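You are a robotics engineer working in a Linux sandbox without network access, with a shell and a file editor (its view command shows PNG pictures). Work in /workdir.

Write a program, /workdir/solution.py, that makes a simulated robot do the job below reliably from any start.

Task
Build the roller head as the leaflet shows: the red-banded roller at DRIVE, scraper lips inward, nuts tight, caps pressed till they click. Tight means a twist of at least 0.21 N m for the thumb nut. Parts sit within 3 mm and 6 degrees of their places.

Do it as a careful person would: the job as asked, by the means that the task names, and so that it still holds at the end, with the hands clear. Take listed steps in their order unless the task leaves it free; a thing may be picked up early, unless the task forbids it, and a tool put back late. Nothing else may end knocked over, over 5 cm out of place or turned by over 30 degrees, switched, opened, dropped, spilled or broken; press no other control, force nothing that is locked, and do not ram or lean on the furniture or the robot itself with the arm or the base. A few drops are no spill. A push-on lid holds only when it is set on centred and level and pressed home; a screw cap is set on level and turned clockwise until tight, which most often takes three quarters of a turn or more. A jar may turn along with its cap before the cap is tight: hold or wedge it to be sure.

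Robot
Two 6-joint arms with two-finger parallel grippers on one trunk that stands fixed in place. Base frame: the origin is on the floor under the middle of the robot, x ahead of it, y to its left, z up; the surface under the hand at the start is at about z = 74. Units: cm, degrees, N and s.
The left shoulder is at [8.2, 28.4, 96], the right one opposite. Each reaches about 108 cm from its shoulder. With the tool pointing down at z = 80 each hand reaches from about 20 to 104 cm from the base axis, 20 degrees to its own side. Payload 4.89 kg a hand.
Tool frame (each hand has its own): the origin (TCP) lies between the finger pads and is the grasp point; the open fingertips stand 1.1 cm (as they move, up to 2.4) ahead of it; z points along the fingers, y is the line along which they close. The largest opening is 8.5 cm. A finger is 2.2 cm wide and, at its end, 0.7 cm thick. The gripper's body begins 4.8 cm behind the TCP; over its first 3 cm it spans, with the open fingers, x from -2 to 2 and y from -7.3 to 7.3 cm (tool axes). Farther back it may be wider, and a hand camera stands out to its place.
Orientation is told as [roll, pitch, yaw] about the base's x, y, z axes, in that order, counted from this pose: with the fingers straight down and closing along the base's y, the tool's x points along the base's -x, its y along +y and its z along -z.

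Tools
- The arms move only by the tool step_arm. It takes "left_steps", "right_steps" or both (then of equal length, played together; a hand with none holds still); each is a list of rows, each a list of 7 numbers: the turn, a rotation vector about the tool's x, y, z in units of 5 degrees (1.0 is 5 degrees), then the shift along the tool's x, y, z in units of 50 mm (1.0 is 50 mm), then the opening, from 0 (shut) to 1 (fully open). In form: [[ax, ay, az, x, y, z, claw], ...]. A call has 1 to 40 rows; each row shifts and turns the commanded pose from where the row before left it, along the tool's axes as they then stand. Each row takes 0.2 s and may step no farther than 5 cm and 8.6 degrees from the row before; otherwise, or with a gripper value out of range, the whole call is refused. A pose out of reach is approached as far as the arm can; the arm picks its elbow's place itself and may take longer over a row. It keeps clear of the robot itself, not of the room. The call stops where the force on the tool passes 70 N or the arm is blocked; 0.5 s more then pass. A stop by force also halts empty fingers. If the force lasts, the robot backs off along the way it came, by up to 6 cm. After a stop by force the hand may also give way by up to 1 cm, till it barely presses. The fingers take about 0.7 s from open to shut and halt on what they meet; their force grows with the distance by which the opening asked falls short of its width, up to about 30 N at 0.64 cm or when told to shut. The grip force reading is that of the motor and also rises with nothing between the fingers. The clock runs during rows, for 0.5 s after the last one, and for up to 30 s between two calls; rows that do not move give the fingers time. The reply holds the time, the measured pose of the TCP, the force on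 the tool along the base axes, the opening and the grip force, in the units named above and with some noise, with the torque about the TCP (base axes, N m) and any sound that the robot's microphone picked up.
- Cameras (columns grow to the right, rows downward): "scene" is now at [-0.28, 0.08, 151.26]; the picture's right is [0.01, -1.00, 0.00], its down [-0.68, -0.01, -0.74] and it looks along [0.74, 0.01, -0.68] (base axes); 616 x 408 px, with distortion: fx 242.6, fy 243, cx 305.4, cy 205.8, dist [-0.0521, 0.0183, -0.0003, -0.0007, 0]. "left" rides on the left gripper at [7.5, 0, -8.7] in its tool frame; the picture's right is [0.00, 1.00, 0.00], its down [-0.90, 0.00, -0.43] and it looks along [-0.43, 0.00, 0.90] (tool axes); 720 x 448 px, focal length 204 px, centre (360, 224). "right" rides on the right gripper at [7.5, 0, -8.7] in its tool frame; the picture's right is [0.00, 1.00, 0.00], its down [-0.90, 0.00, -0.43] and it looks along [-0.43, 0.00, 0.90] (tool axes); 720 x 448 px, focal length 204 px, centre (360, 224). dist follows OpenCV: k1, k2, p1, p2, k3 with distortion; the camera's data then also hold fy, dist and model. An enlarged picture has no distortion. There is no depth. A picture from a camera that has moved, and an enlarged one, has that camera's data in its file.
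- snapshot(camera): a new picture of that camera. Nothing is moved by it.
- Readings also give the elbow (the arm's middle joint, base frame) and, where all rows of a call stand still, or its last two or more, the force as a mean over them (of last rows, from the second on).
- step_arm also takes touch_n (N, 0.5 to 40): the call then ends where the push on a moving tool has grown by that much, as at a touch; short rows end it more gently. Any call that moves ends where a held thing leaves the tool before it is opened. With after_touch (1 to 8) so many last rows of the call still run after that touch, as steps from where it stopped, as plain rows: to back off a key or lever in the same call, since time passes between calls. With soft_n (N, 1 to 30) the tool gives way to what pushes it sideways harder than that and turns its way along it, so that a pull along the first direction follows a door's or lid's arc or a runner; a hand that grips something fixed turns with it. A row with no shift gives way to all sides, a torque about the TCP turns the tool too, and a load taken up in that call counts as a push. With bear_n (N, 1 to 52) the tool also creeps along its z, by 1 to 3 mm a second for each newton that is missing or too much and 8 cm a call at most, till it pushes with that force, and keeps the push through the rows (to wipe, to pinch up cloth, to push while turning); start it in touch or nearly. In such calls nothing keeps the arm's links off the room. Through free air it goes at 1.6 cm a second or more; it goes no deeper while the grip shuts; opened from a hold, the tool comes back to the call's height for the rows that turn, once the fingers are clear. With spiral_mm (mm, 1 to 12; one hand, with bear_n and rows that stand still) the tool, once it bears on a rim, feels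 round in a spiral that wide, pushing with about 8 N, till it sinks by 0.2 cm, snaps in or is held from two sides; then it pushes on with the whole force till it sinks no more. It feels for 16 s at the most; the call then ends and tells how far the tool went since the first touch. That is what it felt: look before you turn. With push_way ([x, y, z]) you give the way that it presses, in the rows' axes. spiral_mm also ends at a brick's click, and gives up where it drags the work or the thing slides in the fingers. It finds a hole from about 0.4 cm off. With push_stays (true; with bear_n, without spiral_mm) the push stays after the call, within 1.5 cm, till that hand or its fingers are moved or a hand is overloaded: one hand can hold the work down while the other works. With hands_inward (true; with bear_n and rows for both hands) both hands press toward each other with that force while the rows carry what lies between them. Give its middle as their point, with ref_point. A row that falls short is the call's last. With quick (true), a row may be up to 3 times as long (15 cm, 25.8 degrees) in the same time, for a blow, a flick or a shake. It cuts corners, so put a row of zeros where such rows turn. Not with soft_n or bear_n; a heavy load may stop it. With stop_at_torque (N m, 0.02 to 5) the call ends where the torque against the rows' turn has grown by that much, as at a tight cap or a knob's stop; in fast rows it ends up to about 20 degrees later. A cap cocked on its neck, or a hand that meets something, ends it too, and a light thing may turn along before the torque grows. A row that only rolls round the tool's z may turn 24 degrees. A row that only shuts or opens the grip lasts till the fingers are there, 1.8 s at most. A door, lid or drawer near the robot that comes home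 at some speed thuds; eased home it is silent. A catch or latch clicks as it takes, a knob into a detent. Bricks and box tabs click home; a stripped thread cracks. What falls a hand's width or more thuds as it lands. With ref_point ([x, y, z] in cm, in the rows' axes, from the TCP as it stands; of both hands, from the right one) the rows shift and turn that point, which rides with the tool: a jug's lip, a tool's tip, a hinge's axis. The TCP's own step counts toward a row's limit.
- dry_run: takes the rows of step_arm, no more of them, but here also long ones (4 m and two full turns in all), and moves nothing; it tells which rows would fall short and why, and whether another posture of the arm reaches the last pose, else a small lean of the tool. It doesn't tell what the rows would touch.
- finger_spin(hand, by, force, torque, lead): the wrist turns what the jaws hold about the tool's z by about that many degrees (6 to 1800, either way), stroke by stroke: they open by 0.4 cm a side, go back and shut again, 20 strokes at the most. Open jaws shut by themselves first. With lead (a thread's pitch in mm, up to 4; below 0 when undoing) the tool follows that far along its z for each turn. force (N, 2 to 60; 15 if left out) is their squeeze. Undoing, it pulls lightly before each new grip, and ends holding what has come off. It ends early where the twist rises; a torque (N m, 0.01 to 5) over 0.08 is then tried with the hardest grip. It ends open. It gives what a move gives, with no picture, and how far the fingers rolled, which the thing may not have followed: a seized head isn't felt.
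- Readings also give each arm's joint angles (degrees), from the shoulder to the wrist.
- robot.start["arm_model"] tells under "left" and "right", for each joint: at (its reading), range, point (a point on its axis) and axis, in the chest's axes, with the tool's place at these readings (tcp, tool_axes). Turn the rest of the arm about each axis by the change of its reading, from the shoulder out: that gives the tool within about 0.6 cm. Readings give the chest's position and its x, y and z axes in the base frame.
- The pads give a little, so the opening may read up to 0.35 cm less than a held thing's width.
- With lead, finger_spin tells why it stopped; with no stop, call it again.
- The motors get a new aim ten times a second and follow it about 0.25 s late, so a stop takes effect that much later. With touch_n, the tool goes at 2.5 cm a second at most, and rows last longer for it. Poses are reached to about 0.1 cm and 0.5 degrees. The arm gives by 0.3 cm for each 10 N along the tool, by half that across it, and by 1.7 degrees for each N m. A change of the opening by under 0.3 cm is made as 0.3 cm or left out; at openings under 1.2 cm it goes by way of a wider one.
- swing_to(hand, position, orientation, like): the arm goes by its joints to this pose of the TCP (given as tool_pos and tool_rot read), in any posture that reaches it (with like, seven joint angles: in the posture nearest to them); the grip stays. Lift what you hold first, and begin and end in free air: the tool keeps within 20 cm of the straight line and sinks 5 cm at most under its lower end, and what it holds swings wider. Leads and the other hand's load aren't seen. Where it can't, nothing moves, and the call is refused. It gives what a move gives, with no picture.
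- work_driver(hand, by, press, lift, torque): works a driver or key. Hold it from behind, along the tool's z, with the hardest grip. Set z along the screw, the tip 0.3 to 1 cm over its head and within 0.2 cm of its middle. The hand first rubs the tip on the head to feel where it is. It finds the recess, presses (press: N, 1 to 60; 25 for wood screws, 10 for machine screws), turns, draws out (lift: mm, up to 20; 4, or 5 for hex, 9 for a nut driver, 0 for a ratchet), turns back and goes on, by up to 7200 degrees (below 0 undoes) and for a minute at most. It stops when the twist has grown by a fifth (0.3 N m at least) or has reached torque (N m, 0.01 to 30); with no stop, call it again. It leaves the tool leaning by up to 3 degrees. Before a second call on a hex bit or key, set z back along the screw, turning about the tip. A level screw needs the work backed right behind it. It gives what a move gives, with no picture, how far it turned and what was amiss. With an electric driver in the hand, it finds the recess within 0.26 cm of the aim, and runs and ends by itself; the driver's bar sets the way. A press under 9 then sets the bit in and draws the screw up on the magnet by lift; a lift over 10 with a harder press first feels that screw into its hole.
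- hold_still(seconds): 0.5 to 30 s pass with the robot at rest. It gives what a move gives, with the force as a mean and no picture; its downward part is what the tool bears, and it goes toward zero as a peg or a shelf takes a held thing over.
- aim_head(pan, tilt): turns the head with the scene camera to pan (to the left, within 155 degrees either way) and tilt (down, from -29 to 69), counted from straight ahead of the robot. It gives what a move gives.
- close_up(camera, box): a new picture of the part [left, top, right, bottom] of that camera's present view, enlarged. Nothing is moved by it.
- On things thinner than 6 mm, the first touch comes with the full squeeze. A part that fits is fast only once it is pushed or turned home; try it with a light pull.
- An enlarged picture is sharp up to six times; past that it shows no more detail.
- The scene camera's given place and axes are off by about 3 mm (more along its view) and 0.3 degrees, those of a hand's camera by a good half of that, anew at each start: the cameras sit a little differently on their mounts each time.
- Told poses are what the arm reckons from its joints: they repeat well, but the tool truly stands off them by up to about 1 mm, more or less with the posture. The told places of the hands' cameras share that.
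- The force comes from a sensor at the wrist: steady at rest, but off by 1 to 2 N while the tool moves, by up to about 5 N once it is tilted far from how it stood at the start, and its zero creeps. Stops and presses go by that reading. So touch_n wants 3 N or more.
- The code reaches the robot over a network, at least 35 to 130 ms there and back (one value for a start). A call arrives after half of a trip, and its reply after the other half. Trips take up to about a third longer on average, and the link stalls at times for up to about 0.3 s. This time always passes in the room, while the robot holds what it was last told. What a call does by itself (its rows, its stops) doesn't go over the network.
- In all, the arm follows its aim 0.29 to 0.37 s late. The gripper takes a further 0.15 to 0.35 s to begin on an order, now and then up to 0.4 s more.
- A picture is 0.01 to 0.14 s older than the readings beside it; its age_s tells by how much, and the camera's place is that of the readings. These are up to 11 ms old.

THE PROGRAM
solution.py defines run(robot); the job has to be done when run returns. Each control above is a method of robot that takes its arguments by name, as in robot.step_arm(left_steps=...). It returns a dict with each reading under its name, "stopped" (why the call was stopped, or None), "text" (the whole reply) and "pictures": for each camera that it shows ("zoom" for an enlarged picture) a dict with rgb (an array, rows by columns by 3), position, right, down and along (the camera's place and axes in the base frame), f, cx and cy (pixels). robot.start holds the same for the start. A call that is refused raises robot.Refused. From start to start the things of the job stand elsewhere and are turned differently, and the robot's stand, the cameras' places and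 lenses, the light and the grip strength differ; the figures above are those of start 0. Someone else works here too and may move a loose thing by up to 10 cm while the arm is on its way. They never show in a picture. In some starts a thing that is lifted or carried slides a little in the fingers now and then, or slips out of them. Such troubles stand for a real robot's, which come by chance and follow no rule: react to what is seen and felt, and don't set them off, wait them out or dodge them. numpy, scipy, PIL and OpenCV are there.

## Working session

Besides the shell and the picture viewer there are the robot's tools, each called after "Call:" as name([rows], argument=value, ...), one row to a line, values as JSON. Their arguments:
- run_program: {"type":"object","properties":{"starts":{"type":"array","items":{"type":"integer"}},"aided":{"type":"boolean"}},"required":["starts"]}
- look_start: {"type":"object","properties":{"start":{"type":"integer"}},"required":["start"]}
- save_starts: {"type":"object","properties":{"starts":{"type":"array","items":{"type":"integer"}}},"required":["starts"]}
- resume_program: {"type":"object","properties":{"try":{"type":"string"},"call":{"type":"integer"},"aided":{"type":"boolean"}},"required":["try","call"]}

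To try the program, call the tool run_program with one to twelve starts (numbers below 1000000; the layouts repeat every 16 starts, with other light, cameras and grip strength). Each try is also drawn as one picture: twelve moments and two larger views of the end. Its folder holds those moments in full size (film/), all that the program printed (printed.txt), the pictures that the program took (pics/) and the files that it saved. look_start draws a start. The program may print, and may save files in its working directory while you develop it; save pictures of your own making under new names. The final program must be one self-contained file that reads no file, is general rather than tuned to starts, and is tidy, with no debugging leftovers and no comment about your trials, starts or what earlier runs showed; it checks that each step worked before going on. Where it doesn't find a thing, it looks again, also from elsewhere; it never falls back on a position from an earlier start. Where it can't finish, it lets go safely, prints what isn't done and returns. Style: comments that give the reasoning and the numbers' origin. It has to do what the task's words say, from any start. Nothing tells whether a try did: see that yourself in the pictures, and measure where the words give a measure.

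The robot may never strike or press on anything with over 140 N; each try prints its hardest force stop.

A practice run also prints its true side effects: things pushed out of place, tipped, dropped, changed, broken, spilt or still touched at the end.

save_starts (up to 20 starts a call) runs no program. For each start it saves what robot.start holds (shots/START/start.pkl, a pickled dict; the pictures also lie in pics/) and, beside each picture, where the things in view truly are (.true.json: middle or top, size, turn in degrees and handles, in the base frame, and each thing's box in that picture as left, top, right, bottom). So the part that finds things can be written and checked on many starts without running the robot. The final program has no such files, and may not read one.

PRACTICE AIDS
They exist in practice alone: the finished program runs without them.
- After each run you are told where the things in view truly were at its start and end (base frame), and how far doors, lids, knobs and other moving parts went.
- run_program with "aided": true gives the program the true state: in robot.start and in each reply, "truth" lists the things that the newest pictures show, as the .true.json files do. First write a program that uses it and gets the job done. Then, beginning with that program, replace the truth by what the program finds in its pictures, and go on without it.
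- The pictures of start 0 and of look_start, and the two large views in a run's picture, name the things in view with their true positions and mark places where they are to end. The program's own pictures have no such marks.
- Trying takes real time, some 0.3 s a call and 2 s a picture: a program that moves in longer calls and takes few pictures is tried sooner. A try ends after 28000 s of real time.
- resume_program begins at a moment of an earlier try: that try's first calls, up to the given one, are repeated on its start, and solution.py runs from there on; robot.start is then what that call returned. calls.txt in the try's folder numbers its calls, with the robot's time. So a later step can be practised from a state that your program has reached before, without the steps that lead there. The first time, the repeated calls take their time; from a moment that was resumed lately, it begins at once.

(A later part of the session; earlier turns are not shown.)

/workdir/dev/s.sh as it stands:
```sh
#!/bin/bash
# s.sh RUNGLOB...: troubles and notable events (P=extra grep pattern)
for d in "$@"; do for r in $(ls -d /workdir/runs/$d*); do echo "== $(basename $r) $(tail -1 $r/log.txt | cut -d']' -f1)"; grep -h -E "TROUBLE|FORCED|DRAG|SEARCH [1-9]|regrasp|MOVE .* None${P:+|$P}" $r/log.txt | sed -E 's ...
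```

```bash
cd /workdir; ls; ls runs | tail -20; wc -l src/*.py; N=40 dev/s.sh 023 | head -120
```

```text
__pycache__
dev
pics
runs
shots
solution.py
src
start0
021_start75
021_start77
021_start78
021_start79
022_start80
022_start82
022_start83
022_start86
022_start87
022_start88
022_start89
022_start92
023_start102
023_start103
023_start104
023_start107
023_start108
023_start96
023_start98
023_start99
   106 src/a_geom.py
    78 src/b_kin.py
   197 src/c_shape.py
   213 src/d_parts.py
   188 src/e_view.py
    80 src/f_body.py
   150 src/g_bench.py
   280 src/h_arm.py
    41 src/i_head.py
   302 src/j_find.py
   202 src/k_eyes.py
   404 src/l_plan.py
    65 src/m_seats.py
   437 src/n_work.py
  2743 total
== 023_start102 [1466 t2472 c123
[112] DROP drive roller frame [3.8 2.1 11.2];[117] regrasp 0.2 [-0.5 0.2 -0.2 1.6 3.2 -0.0];[117] ! the drive roller has shifted in the fingers ;[121] regrasp 0.1 [-0.5 0.1 0.1 0.4 4.7 -0.0];[213] DROP scraper frame [-6.7 2.1 21.5];[215] ! the scraper slipped ;[260] MOVE scraper left None 11.2 lean 40;[1091] ! the fingers missed the gear ;[1212] DROP green cap frame [7.5 -3.4 19.8];[1214] ! the green cap slipped ;x3 [1301] ! no green cap is to be seen 
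== 023_start103 [951 t2102 c499
[75] DROP bush frame [0.8 1.7 8.4];[77] ! the bush slipped ;[146] DROP drive roller frame [2.6 0.0 13.2];[151] regrasp 0.3 [-0.1 0.0 -2.1 1.2 3.5 2.1];[151] ! the drive roller has shifted in the fingers ;[155] regrasp 0.2 [-0.4 -0.5 -0.0 5.1 1.9 -2.5];[205] MOVE idle roller left None 3.7 lean 33;[358] DROP bush frame [2.8 2.0 27.0];[360] ! the bush slipped ;[434] DRAG bush left [89.5 -0. 77.6] [0.0 -0.6 -0.7] [4.3 2.4 0.];[451] ! no way to get at the bush ;[464] ! a place cannot be looked at from near ;[489] DRAG bush left [89.3 -0.2 77.8] [0.0 -0.6 -0.7] [5. -0.0 0.];x8 [535] ! no way to get at the bush 
== 023_start104 [1197 t2129 c101
[45] DROP bush frame [2.6 2.5 11.4];[47] ! the bush slipped ;[87] DROP bush frame [2.6 2.4 5.8];[89] ! the bush slipped ;[252] MOVE scraper left None 0.2 lean 0;[263] DROP scraper frame [4.5 -14.7 7.6];[265] ! the scraper slipped ;[863] DROP gear frame [10.7 -15.8 18.6];[865] ! the gear slipped ;[908] DROP gear frame [-1.1 1.2 24.7];x2 [910] ! the gear slipped ;[1064] ! the red cap slipped ;[1093] DROP red cap frame [2.6 2.5 20.6];[1095] ! the red cap slipped 
== 023_start107 [1201 t2181 c226
[84] DROP bush frame [3.8 14.8 9.8];[86] ! the bush slipped ;[124] DROP bush frame [6.7 10.8 7.1];[126] ! the bush slipped ;[318] DROP plate frame [6.1 -17.3 10.6];[320] ! the plate slipped ;[395] DRAG bush left [90.8 6.2 79.0] [0.0 -0.2 -0.9] [-1.6 4.7 0.];[410] DRAG bush left [90.5 6.3 79.3] [0.0 -0.2 -0.9] [-1.4 4.7 0.];[428] DRAG bush left [90.5 6.3 79.] [0.0 -0.2 -0.9] [-1.4 4.7 0.];[1027] DROP sprocket frame [-14.6 -8.1 13.5];[1029] ! the sprocket slipped ;[1042] ! a place cannot be looked at from near ;[1096] DROP red cap frame [-1.0 -22.7 12.8];[1098] ! the red cap slipped 
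== 023_start108 [1196 t2658 c498
[73] DROP bush frame [-1.6 2.3 5.4];[75] ! the bush slipped ;[211] MOVE scraper left None 6.7 lean 40;[753] DROP gear frame [-6. 8.4 18.1];[755] ! the gear slipped ;[811] MOVE gear right None 9.2 lean 53;[877] DROP sprocket frame [2.1 1.2 26.4];[879] ! the sprocket slipped ;[918] MOVE sprocket right None 14.8 lean 54;[928] DRAG sprocket right [87.0 2.3 78.5] [0.0 0.4 -0.9] [3.1 -3.8 0.];[943] DRAG sprocket right [87.0 2.3 78.6] [0.0 0.4 -0.9] [3.1 -3.8 0.];[958] DRAG sprocket right [87.0 2.3 78.5] [0.0 0.4 -0.9] [3.2 -3.8 0.];x2 [972] DRAG sprocket right [87.0 2.3 78.5] [0.0 0.4 -0.9] [3.1 -3.8 0.];[1001] DRAG sprocket right [87.1 2.4 78.4] [0.0 0.4 -0.9] [3.2 -3.8 0.];[1015] DRAG sprocket right [87.0 2.3 78.5] [0.0 0.4 -0.9] [3.1 -3.8 0.];[1029] DRAG sprocket right [87.0 2.4 78.5] [0.0 0.4 -0.9] [3.1 -3.8 0.];[1043] DRAG sprocket right [87.0 2.4 78.5] [0.0 0.4 -0.9] [3.2 -3.8 0.];[1058] DRAG sprocket right [87.0 2.4 78.5] [0.0 0.4 -0.9] [3.1 -3.8 0.];[1073] DRAG sprocket right [87.0 2.4 78.6] [0.0 0.4 -0.9] [3.2 -3.8 0.];[1088] DRAG sprocket right [87.1 2.4 78.5] [0.0 0.4 -0.9] [3.2 -3.8 0.];[1102] DRAG sprocket right [87.1 2.4 78.5] [0.0 0.4 -0.9] [3.1 -3.8 0.];[1116] DRAG sprocket right [87.0 2.4 78.6] [0.0 0.4 -0.9] [3.2 -3.8 0.];[1130] DRAG sprocket right [87.1 2.4 78.5] [0.0 0.4 -0.9] [3.2 -3.8 0.];[1144] DRAG sprocket right [87.1 2.3 78.5] [0.0 0.4 -0.9] [3.1 -3.8 0.];[1158] DRAG sprocket right [87.1 2.4 78.6] [0.0 0.4 -0.9] [3.2 -3.8 0.];[1173] DRAG sprocket right [87.1 2.4 78.4] [0.0 0.4 -0.9] [3.2 -3.8 0.];[1187] DRAG sprocket right [87.1 2.4 78.5] [0.0 0.4 -0.9] [3.1 -3.8 0.]
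== 023_start96 [607 t1101 c139
[47] DROP bush frame [-2.7 2.5 5.4];[49] ! the bush slipped ;[90] DROP bush frame [-2.7 2.5 6.0];[92] ! the bush slipped ;[171] SEARCH 1;[277] DROP scraper frame [8.1 -2.5 21.6];[279] ! the scraper slipped ;[295] MOVE scraper right None 11.4 lean 49;[360] DROP plate frame [2.6 1.6 27.3];[362] ! the plate slipped ;x3 [444] ! no plate is to be seen 
== 023_start98 [936 t1646 c103
[69] DROP bush frame [5.8 -11.9 11.5];[71] ! the bush slipped ;[132] MOVE drive roller left None 6.8 lean 34;[144] DROP drive roller frame [-3.9 -14.8 7.9];[146] ! the drive roller slipped ;[237] ! the scraper slipped ;[347] DROP bush frame [0.4 -1.1 24.0];[349] ! the bush slipped ;[449] DROP nut frame [-2.3 12.6 13.9];[451] ! the nut slipped ;[611] MOVE nut right None 1.2 lean 0;[626] regrasp 0.3 [0.0 0.0 -0.0 -0.8 0.1 -0.2];[629] regrasp 0.3 [0.0 0. -0. 0.0 0.0 -0.2]
== 023_start99 [1046 t1799 c93
[94] MOVE drive roller right None 2.1 lean 11;[160] regrasp 0.3 [-0. 0.0 -0.3 0.3 -0.2 0.6];[160] ! the idle roller has shifted in the fingers ;[163] regrasp 0.3 [0. 0.0 -0.3 0.3 -0.3 0.5];[224] DROP scraper frame [-0.9 -12.5 20.0];[226] ! the scraper slipped ;[271] MOVE scraper right None 10.8 lean 40;[347] ! the plate slipped ;[397] DROP bush frame [0.1 0.1 24.0];[399] ! the bush slipped ;[437] DROP bush frame [0.2 1.3 17.2];[439] ! the bush slipped ;[893] DROP gear frame [-1.6 14.4 13.5];[895] ! the gear slipped 
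```

```bash
cd /workdir; cat src/n_work.py src/m_seats.py
```

```text
# ---------------------------------------------------------------------------
# Handling the parts
# ---------------------------------------------------------------------------

def following(kind, old, new):
    """The least move that takes a part from one pose to the like of another."""
    if len(kind.same) > 4:  # round, so its turn about its own axis means nothing
        axes = turn_onto(old[:3, 2], new[:3, 2])
        return shift(apply(new, kind.middle)) @ axes @ shift(-apply(old, kind.middle))
    return min(new @ kind.same, key=lambda pose: gap(pose, old)[1]) @ inverse(old)


class Fitter:
    """Builds the roller head."""

    GIVE = 0.015  # cm that the arm yields sideways to each newton
    TWIST = 0.3  # N m: well over the 0.21 asked for, and about what the pads can give

    def __init__(self, robot):
        self.link, self.bench = Link(robot), Bench()
        self.arms = [Arm(self.link, hand, self.bench) for hand in HANDS]
        self.eyes = Eyes(self.link, self.bench, self.arms)
        self.planner = Planner(self.bench, self.arms)
        self.steps = leaflet(self.bench)
        self.told = set()  # DEV

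    # ----- taking a part -----

    def pick(self, move):
        arm, thing, hold, planned = move.arm, move.thing, move.hold, move.thing.pose
        back = shift(0, 0, -hold.standoff)
        self.eyes.make_way(arm)
        wide = round(min(hold.opening + 2, FULL_OPENING), 1)  # so that the fingers hide less
        arm.spread(wide if arm.gaps([move.pick @ back], wide).min() > 1 else hold.opening)
        arm.travel(move.pick @ back)
        # Anything may have been moved meanwhile, the part or what lies round it.
        self.eyes.glance(arm, thing.middle)
        if thing not in self.bench.things:
            raise Trouble(f"the {thing.kind.name} is no longer where it was")
        fit = self.eyes.measure(thing, [arm.look(thing.hull(), 0.5)], 0.15, stiffness([0.2, 0.2, 0.05], 1))
        thing.pose = fit.pose
        tool = following(thing.kind, planned, thing.pose) @ move.pick
        distance, angle = gap(tool, move.pick)
        if distance > 1 or angle > 6 or arm.gaps(between(tool @ back, tool, 1), hold.opening, [thing]).min() < -0.08:
            LOG("  replan", distance, angle)
            return False
        arm.open_to(hold.opening)
        arm.settle(tool @ back)
        arm.line(tool, 0.5, touch_n=6)
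        arm.wait(2)
        LOG("  at", difference(arm.pose, tool) * [10, 10, 10, 1, 1, 1])
        if gap(arm.pose, tool)[0] < 0.3:
            arm.open_to(0)
        LOG("  gripped", arm.opening, hold.width, arm.force, self.link.reply[f"{arm.hand}_grip_force"])
        if not -0.5 < arm.opening - hold.width < 0.3:
            thing.inspected = False
            arm.withdraw(hold)
            raise Trouble(f"the fingers missed the {thing.kind.name}")
        arm.take(thing)
        lifted = shift(move.start.rise * Z) @ arm.aim
        if not arm.follow(between(arm.aim, lifted, 0.5) + [lifted] * 3, touch_n=15):
            raise Trouble(f"the {thing.kind.name} did not come up")
        self.check_grasp(arm)
        return True

    def check_grasp(self, arm):
        """Measures how the part really sits in the fingers."""
        thing = arm.load
        fit = self.eyes.measure(thing, [arm.look(thing.hull(), 0.5)], 0.3, stiffness(0.3, 3))
        if fit.score < 0.55:
            # Between flat pads it can only have slid along them or swung about the closing line.
            pads, view = arm.pose @ shift(0, 0, fingertip(arm.opening) - 0.8), arm.look(thing.hull(), 2)
            guesses = [pads @ shift(x, 0, z) @ turn(Y, swing) @ inverse(pads) @ thing.pose
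                       for x, z, swing in itertools.product((0, -0.7, 0.7), (0, -0.7, 0.7), range(-45, 46, 15))]
            guesses = [Fit(thing.kind.shape, guess, [view], 0.35, stiffness(0.4, 8), 200).pose for guess in guesses]
            guesses.sort(key=lambda pose: -view.agreement(thing.kind.shape, pose))
            rival = max((Fit(thing.kind.shape, guess, [view], 0.1, stiffness(0.2, 3)) for guess in guesses[:6]),
                        key=lambda fit: fit.score)
            fit = rival if rival.score > fit.score + 0.1 else fit
            LOG("    regrasp", fit.score, difference(fit.pose, thing.pose))
        if fit.score < (0.27 if thing.kind is NUT else 0.4):  # black between black fingers shows few edges
            raise Trouble(f"the {thing.kind.name} has shifted in the fingers")
        thing.pose, arm.grasp = fit.pose, inverse(arm.pose) @ fit.pose

    def drag(self, thing):
        """Draws a part that cannot be gripped into the open, with the shut fingers bearing on it."""
        arm, tool, pull = self.planner.dragging(thing)
        LOG("DRAG", thing.kind.name, arm.hand, tool[:3, 3], tool[:3, 2], pull)
        above = shift(1.5 * Z)
        self.eyes.make_way(arm)
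        arm.spread(0)
        arm.travel(above @ tool)
        arm.settle(above @ tool)
        if not arm.line(shift(-0.5 * Z) @ tool, 0.15, touch_n=4):
            # The pads are rubber and the table is smooth; 0.2 cm more is a push of about 4 N.
            arm.line(shift(-0.2 * Z) @ arm.aim)
            arm.line(shift(pull) @ arm.aim, 0.3, touch_n=10)
            thing.pose = shift((arm.pose - tool)[:3, 3] * [1, 1, 0]) @ thing.pose
        thing.inspected = False
        arm.line(above @ arm.aim, 0.5, touch_n=10)

    # ----- putting it down -----

    def put_down(self, arm, places, drops=None):
        """Sets the load down on the handiest of some (pose, cost) pairs."""
        thing = arm.load
        goal, drop = self.planner.landing(arm, places, drops=drops)
        arm.travel(shift(Planner.LIFT * Z) @ goal @ inverse(arm.grasp))
        with contextlib.suppress(Trouble):  # if it cannot be seen, the touch still finds the floor
            self.check_grasp(arm)
        tool = shift(drop * Z) @ goal @ inverse(arm.grasp)
        arm.settle(shift((Planner.LIFT - drop) * Z) @ tool)
        arm.line(shift(-0.15 * (drop == 0) * Z) @ tool, 0.2, touch_n=4)
        arm.wait(2)
        LOG("  put down", drop, difference(arm.pose, tool) * [10, 10, 10, 1, 1, 1], arm.force)
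        arm.withdraw(arm.hold)
        thing.pose, thing.inspected = thing.kind.upright(goal), False

    def line_up(self, arm, seat, hover):
        """Measures a seat with the camera that also measures the grasp, so that errors cancel."""
        bench = self.bench
        mouth = apply(seat.pose(), np.concatenate([0.7 * circle(8) + (seat.depth - down) * Z for down in (0, 1.5)]))
        arm.travel(self.eyes.peephole(arm, hover, mouth))
        self.check_grasp(arm)
        near, wide = arm.look(mouth, 1.5), arm.look(bench.frame.hull())
        if self.eyes.measure(bench.assembly(), [wide], 0.2, stiffness(0.08, 0.15), bench.standing).score < 0.4:
            bench.frame.inspected = False
            raise Trouble("the frame has moved")
        fit = self.eyes.measure(bench.frame, [near, wide], 0.2, stiffness(0.08, 0.15))
        if fit.score > 0.45:  # else too little of it shows to better what is known
            bench.move_frame(fit.pose)
        if seat.shaft:  # it may turn and lean, but stays in its lower bush
            seat.shaft.pose = self.eyes.measure(seat.shaft, [near], 0.1, stiffness(0.02, [0.3, 0.3, 5])).pose

    def fit(self, arm, seat):
        """Takes the load to its seat and lets go of it there."""
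        thing, heard = arm.load, len(self.link.sounds)
        for _ in range(3):
            goal, drop = self.planner.landing(arm, [(seat.pose(), 0)], seat)
            above = shift(seat.rise * Z)
            self.line_up(arm, seat, self.planner.hover(arm, above @ goal))
            goal = following(thing.kind, goal, seat.pose()) @ goal
            arm.travel(self.planner.hover(arm, above @ goal))
            hold = arm.hold
            with contextlib.suppress(Dropped):  # from here it may well drop into place
                for _ in range(3):  # till it no longer slides in the fingers
                    before = arm.grasp
                    self.check_grasp(arm)
                    arm.settle(self.planner.hover(arm, above @ goal))
                    if gap(before, arm.grasp)[0] < 0.15:
                        break
                hover = arm.aim
                if not self.insert(arm, seat, goal, drop):
                    arm.line(placed(arm.aim, [*arm.aim[:2, 3], hover[2, 3]]), 0.5)
                    self.check_grasp(arm)
                    continue
            landed = thing.kind.upright(thing.pose)
            arm.withdraw(hold)
            seat.part, thing.built = thing, True
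            thing.pose = following(thing.kind, landed, seat.pose()) @ landed if seat.kind is not GEAR else placed(landed, goal[:3, 3])
            seat.clicked = "snap" in self.link.sounds[heard:]
            self.check_seat(arm, seat)
            return
        raise Trouble(f"the {seat.name} would not go on")

    def insert(self, arm, seat, goal, drop):
        """Brings the load down from over its seat; False if it will not go."""
        if seat.kind is NUT:  # it meets the thread 0.9 cm short of the plate, and must catch it
            if not self.lower(arm, shift(0.95 * Z) @ goal):
                return False
            arm.follow([turn_about(goal[:3, 3], Z, -angle) @ arm.aim for angle in range(8, 65, 8)])
            return True
        mates = [gear for gear in self.bench.all(GEAR) if gear.built]
        if seat.kind is GEAR and mates:  # on its square but over the other gear, turn teeth to gaps
            if not self.lower(arm, shift(1.7 * Z) @ goal):
                return False
            line = bearing(mates[0].middle - goal[:3, 3])
            phase = 2 * line + TOOTH / 2 - bearing(mates[0].pose[:3, 0]) - bearing(goal[:3, 0])
            twist = turn_about(goal[:3, 3], Z, wrap(phase, TOOTH))
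            LOG("  mesh", wrap(phase, TOOTH))
            arm.line(twist @ arm.aim, swing=3)
            arm.wait(3)
            seat.shaft.pose = twist @ seat.shaft.pose
        return self.lower(arm, shift(drop * Z) @ goal)

    def lower(self, arm, goal):
        """Goes straight down till the load is at a pose's height; False if it stays on a rim."""
        level, free, searches = (arm.aim + goal - arm.aim @ arm.grasp)[2, 3], arm.force, 0
        # No rim is met this near the end; what a firm push leaves of it is pressed home later.
        within = {NUT: 0.22, PLATE: 1.2, SCRAPER: 1.2}.get(arm.load.kind, 0.45)
        for _ in range(12):
            # Aiming 0.3 cm too deep presses it home with about 7 N.
            arm.line(placed(arm.aim, [*arm.aim[:2, 3], level - 0.3]), 0.25, touch_n=7)
            arm.wait(3)
            felt, short = arm.force - free, arm.pose[2, 3] - level
            LOG("  lowered", difference(arm.pose @ arm.grasp, goal) * [10, 10, 10, 1, 1, 1], felt, arm.torque, bool(self.link.reply["stopped"]))
            if short < (within if searches else 0.22):
                return True
            if np.linalg.norm(felt[:2]) > 2.5:  # its guide pulls it aside: give way
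                arm.line(shift(self.GIVE * felt * [1, 1, 0]) @ arm.aim)
                arm.wait(2)
            elif searches < 4:
                self.search(arm, searches)
                searches += 1
            else:
                break
        return False

    def search(self, arm, attempt):
        """Feels for the way in, with the load bearing lightly on something."""
        height = arm.pose[2, 3]
        LOG("  SEARCH", attempt)
        if attempt == 0:  # a firmer push, for a part that only rubs
            arm.line(shift(-0.45 * Z) @ arm.aim, 0.15)
        elif arm.load.kind in (GEAR, SPROCKET) and attempt != 2:  # corners of a square, or teeth
            pressed = shift(-0.15 * Z) @ arm.aim
            for angle in (2, 4, -2, -4, -6, 6, 8, -8, 0):
                arm.follow([turn_about(arm.load.pose[:3, 3], Z, angle * attempt ** 0.5 * 0.5) @ pressed] * 3)
                if arm.pose[2, 3] < height - 0.12:
                    break
        else:
            arm.follow([arm.aim] * 2, bear_n=10, spiral_mm=2 + attempt, push_way=(-arm.pose[2, :3]).tolist())
            LOG("   ", self.link.reply["stopped"], [l for l in self.link.reply["text"].split("\n") if not l.startswith(('left', 'right', 't:', 'chest', 'head', 'stopped'))])

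    def check_seat(self, arm, seat):
        """Looks whether a part is in its seat, and how far it has yet to go down."""
        thing, view = seat.part, arm.look(apply(seat.pose(), seat.kind.hull), 1.0)
        seated, fits = placed(thing.pose, seat.pose()[:3, 3]), []
        for height in np.arange(0.8 * (seat.kind is NUT), seat.depth + 0.5, 0.5):
            thing.pose = shift(height * Z) @ seated
            fits.append(self.eyes.measure(thing, [view], 0.25, stiffness([0.1, 0.1, 0.25], 3)))
            if fits[-1].score > 0.6:
                break
        fit = max(fits, key=lambda fit: fit.score)
        off = fit.pose[:3, 3] - seated[:3, 3]
        if fit.score < 0.35 or np.linalg.norm(off[:2]) > 0.3 or angle_between(fit.pose[:3, 2], seated[:3, 2]) > 6:
            seat.vacate()
            thing.pose, thing.inspected = seated, False
            raise Trouble(f"the {seat.name} is not in its place")
        thing.pose = fit.pose if seat.kind in (GEAR, NUT) or off[2] > 0.25 else seated
        seat.done = off[2] < 0.25 and seat.kind is not NUT and (seat.clicked or seat.kind not in CAPS)
        LOG("  seat", seat.name, off * 10, seat.done)

    # ----- making it fast -----

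    def press(self, seat):
        """Presses a part home with the fingertips: shut on a cap, else astride its shaft or stud."""
        thing, heard = seat.part, len(self.link.sounds)
        opening = 0.0 if seat.kind in (*CAPS, PLATE) else 1.4
        top = apply(seat.pose(), Z * {DRIVE: 10.6, IDLE: 10.6}.get(seat.kind, seat.kind.hull[:, 2].max()))
        rise = max(thing.pose[2, 3] - seat.pose()[2, 3], seat.depth) + 1.5
        ways = self.planner.pressings(thing, top, opening, rise)
        if not ways:
            raise Trouble(f"no way to press on the {thing.kind.name}")
        _, arm, tool = ways[0]
        self.eyes.make_way(arm)
        arm.spread(opening)
        arm.travel(shift(rise * Z) @ tool)
        arm.settle(shift(rise * Z) @ tool)
        for force in (15, 32) if seat.kind in CAPS else (15,):  # push fits take 30 N at the most
            arm.line(shift(-1.6 * Z) @ tool, 0.15, touch_n=force)
            LOG("  pressed", difference(arm.pose, tool)[:3] * 10, arm.force, self.link.sounds[heard:])
            seat.clicked = "snap" in self.link.sounds[heard:]
            if seat.clicked:
                break
        arm.line(shift(rise * Z) @ tool, 1.0)
        arm.spread(5)
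        self.check_seat(arm, seat)
        if not seat.done:
            if thing.pose[2, 3] - seat.pose()[2, 3] > 0.25:  # it has caught on something: take it off again
                seat.vacate()
            raise Trouble(f"the {seat.name} did not go home")

    def tighten(self, seat):
        """Runs a nut down stroke by stroke, about its own axis however the tool has to lean."""
        nut = seat.part
        arm, hold, bearings = self.planner.stroke(nut, seat)
        LOG("STROKES", arm.hand, angle_between(hold.pose[:3, 2], -Z), hold.cost, bearings[[0, -1]])

        def tool(angle):
            return shift(nut.pose[:3, 3]) @ turn(Z, angle) @ hold.pose

        def measure(spread):
            fit = self.eyes.measure(nut, [arm.look(nut.hull(), 0.5)], 0.2, stiffness(spread, 0.5))
            nut.pose = placed(nut.pose, fit.pose[:3, 3])
            return fit.score > 0.3

        def twist():
            """N m about the nut's axis, counted from the readings with open fingers."""
            lever = (arm.pose[:3, 3] - nut.pose[:3, 3]) / 100
            return (arm.torque - torque + np.cross(lever, arm.force - force))[2]

        def tight():
            """One reading is good to 0.03 N m and may be a jolt, so two have to agree."""
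            return sorted(twists)[-2] > self.TWIST

        self.eyes.make_way(arm)
        arm.spread(hold.opening)
        arm.travel(tool(bearings[0]) @ shift(0, 0, -hold.standoff))
        if not measure(0.1):
            self.check_seat(arm, seat)
        arm.settle(tool(bearings[0]) @ shift(0, 0, -hold.standoff))
        arm.line(tool(bearings[0]), 0.5, touch_n=6)
        snug, twists, stop, heaves = False, [0, 0], 0.12, 0
        for _ in range(int(3600 / np.ptp(bearings)) + 12):  # it takes about six turns
            arm.wait(2)
            force, torque = arm.force, arm.torque
            arm.open_to(0)
            if abs(arm.opening - hold.width) > 0.4:
                break
            if snug:
                # A torque stop comes late and then turns back, so the last degrees go step by step.
                for reached in np.arange(bearings[0], bearings[-1], -2)[1:14]:
                    arm.follow([tool(reached)] * 3)
                    twists.append(twist())
                    if tight():
                        break
                LOG("  twists", np.array(twists[-13:]))
                snug = max(twists[-13:]) > 0.1
                if snug:
                    heaves += 1
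                else:  # the stop was false: the reading also changes as a leaning tool goes round
                    stop = min(stop + 0.04, 0.24)
            else:
                snug = not arm.follow([shift(PITCH * (angle - bearings[0]) / 360 * Z) @ tool(angle)
                                       for angle in bearings], stop_at_torque=stop)
                reached = min(bearings, key=lambda angle: gap(tool(angle), arm.aim)[1])
                arm.wait(3)
            held = arm.force
            arm.open_to(hold.opening)
            if tight() or heaves > 3:
                break
            arm.wait(2)
            LOG("  stroke", snug, bearings[0] - reached, "force", held - arm.force, "high", round(nut.pose[2, 3] - seat.pose()[2, 3], 2))
            # The sideways pull tells how far the axis was missed; half of that is made good.
            nut.pose = shift(self.GIVE / 2 * (held - arm.force) * [1, 1, 0] + PITCH * (reached - bearings[0]) / 360 * Z) @ nut.pose
            arm.follow([tool(angle) for angle in bearings[::-1] if angle > reached] + [tool(bearings[0])] * 3)
            if not measure([0.002, 0.002, 0.1]):
                break
            arm.line(tool(bearings[0]))
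        arm.withdraw(hold)
        LOG("  tight", sorted(twists)[-3:], nut.pose[2, 3] - seat.pose()[2, 3])
        seat.done = sorted(twists)[-2] > 0.25 and nut.pose[2, 3] - seat.pose()[2, 3] < 0.3
        if not seat.done:
            raise Trouble(f"the {seat.name} is not tight")

    # ----- the whole job -----

    def advance(self, seats, attempt):
        """Does the next thing that these seats of one step call for."""
        started = [seat for seat in seats if seat.part]
        if started:
            (self.tighten if started[0].kind is NUT else self.press)(started[0])
            return
        things, strays = self.eyes.find(seats[0].kind), self.bench.strays()
        for seat, thing in itertools.product(seats, strays):
            if seat.holds(thing):
                seat.part, thing.built = thing, True
                return
        # What has fallen on the frame comes first, or it would be built in.
        things = [thing for thing in strays if thing in things] or strays or things
        wanted = [seat for seat in seats if seat.kind is things[0].kind]
        move = self.planner.next_move(things, wanted) if wanted else self.planner.clearing(things[0])
        if not move and all(thing.inspected for thing in things):
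            move = self.planner.unblocking(things)
        thing = move.thing if move else min(things, key=lambda thing: thing.inspected)
        if move: LOG("MOVE" if thing.inspected else "PLAN", thing.kind.name, move.arm.hand, move.seat and move.seat.name, round(move.cost, 1), "lean", round(angle_between(move.pick[:3, 2], -Z)))  # DEV
        if not thing.inspected:
            self.eyes.confirm(thing, attempt)
        elif not move:
            believed = thing.middle
            self.eyes.confirm(thing, attempt)  # it may only seem to lie badly
            if thing.inspected and np.linalg.norm(thing.middle - believed) < 0.5:
                self.drag(thing)
        else:
            self.carry_out(move)

    def carry_out(self, move):
        try:
            if not self.pick(move):
                return
            if move.seat:
                self.fit(move.arm, move.seat)
            else:
                self.put_down(move.arm, [(move.end.pose, 0)])
        except Trouble:
            move.thing.failed.append(move.hold)
            raise

    def recover(self):
        """Frees the hands and takes them out of the way."""
        for arm in self.arms:
            with contextlib.suppress(Dropped):
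                arm.escape()
                if arm.load:
                    self.put_down(arm, self.planner.refuges(arm), (0, 0.4, 1, 2, 3))
            arm.park()

    def work(self, seats):
        """Keeps at one step till it is done; False if it will not be."""
        patience, failed = 16, False
        for attempt in range(40):
            try:
                if failed:
                    self.recover()
                    self.eyes.survey()
                frame, = self.eyes.find(FRAME)
                if not self.eyes.calibrated:
                    self.eyes.calibrate()
                elif failed or not frame.inspected:  # a mishap may have nudged it
                    self.eyes.follow_frame(attempt)
                failed = False
                self.arms[0].wait(1); CHECKPOINT(self)  # DEV
                self.advance([seat for seat in seats if not seat.done], attempt)
            except Exception as trouble:  # whatever it was, the hands must be got clear
                LOG("TROUBLE", trouble, "" if isinstance(trouble, Trouble) else _tb.format_exc())
                if str(trouble) not in self.told: print(f"Trouble: {trouble}."); self.told.add(str(trouble))  # DEV
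                patience, failed = patience - getattr(trouble, "weight", 1), True
            if patience <= 0 or all(seat.done for seat in seats):
                break
        return all(seat.done for seat in seats)

    def build(self):
        for seats in self.steps:  # each rests on the one before, so a failed step ends the job
            if not all(seat.done for seat in seats) and not self.work(seats):
                break
        for _ in range(3):
            with contextlib.suppress(Trouble):
                self.recover()
                break
        undone = [seat.name for seats in self.steps for seat in seats if not seat.done]
        print(f"Not done: {', '.join(undone)}." if undone else "The roller head is built.")


def run(robot):
    if fitter := RESUMED(): return fitter.build()  # DEV
    Fitter(robot).build()

# ---------------------------------------------------------------------------
# The leaflet
# ---------------------------------------------------------------------------

class Seat:
    """Where a part belongs: its underside at x and z in the frame, entered from above top."""

    HOVER = 1.2

    def __init__(self, bench, kind, x, z, top, yaw=0.0):
        self.bench, self.kind, self.x, self.z, self.yaw = bench, kind, x, z, yaw
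        self.depth, self.rise = top - z, top - z + self.HOVER
        self.drops = {SCRAPER: (0, 2.6), PLATE: (0, 1.0), RED_CAP: (0, 0.6), GREEN_CAP: (0, 0.6)}.get(kind, (0,))  # these slide down by themselves
        self.twists = {NUT: (-32, -64), GEAR: (-12, 12)}.get(kind, ())  # to start the thread, or to mesh
        self.part, self.clicked, self.done = None, False, False

    @property
    def name(self):
        return f"{self.kind.name}" + (f" at the {'DRIVE' if self.x > 0 else 'IDLE'} end" if self.x else "")

    @property
    def shaft(self):
        """The roller whose upper end this part goes onto, if any."""
        if abs(self.x) == AXLE and self.z >= SHOULDER:
            return self.bench.all(DRIVE if self.x > 0 else IDLE)[0]
        return None

    def holds(self, thing):
        """Whether a loose part has fallen into this seat, the right way round."""
        pose = self.pose()
        off = thing.pose[:3, 3] - pose[:3, 3]
        return (thing.kind is self.kind and thing.kind not in (GEAR, SPROCKET) and thing.inspected
                and np.linalg.norm(off[:2]) < 0.25 and off[2] < min(self.depth, 1.0)
                and gap(following(thing.kind, thing.pose, pose), np.eye(4))[1] < 5)

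    def vacate(self):
        self.part.built, self.part = False, None

    def pose(self):
        frame = self.bench.frame.pose
        if self.shaft:
            return self.shaft.pose @ shift(0, 0, self.z - ROLLER_FOOT)
        return frame @ shift(self.x, 0, self.z) @ turn(Z, self.yaw)


def leaflet(bench):
    """The leaflet's steps 2 to 10, each a list of seats that may be filled in any order."""
    seat = functools.partial(Seat, bench)
    rollers = {AXLE: DRIVE, -AXLE: IDLE}
    pins = {x: ROLLER_FOOT + kind.hull[:, 2].max() for x, kind in rollers.items()}
    squares = ROLLER_FOOT + SQUARE_FOOT
    return [[seat(BUSH, x, BASE_TOP - 1, BASE_TOP) for x in rollers],
            [seat(kind, x, ROLLER_FOOT, BASE_TOP + 0.8) for x, kind in rollers.items()],
            [seat(SCRAPER, x, BASE_TOP, STUD_TOP, yaw) for x, yaw in ((POST, 180), (-POST, 0))],
            [seat(PLATE, 0, SHOULDER, pins[AXLE])],
            [seat(BUSH, x, SHOULDER, pins[x]) for x in rollers],
            [seat(NUT, x, PLATE_TOP, STUD_TOP) for x in (POST, -POST)],
            # The drive shaft's square is the longer, which leaves room to turn its gear into mesh.
            [seat(GEAR, -AXLE, squares, pins[-AXLE])],
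            [seat(GEAR, AXLE, squares, pins[AXLE])],
            [seat(SPROCKET, AXLE, squares + 1.4, pins[AXLE])],
            [seat(RED_CAP, AXLE, pins[AXLE] - 1, pins[AXLE])],
            [seat(GREEN_CAP, -AXLE, pins[-AXLE] - 1, pins[-AXLE])]]
```

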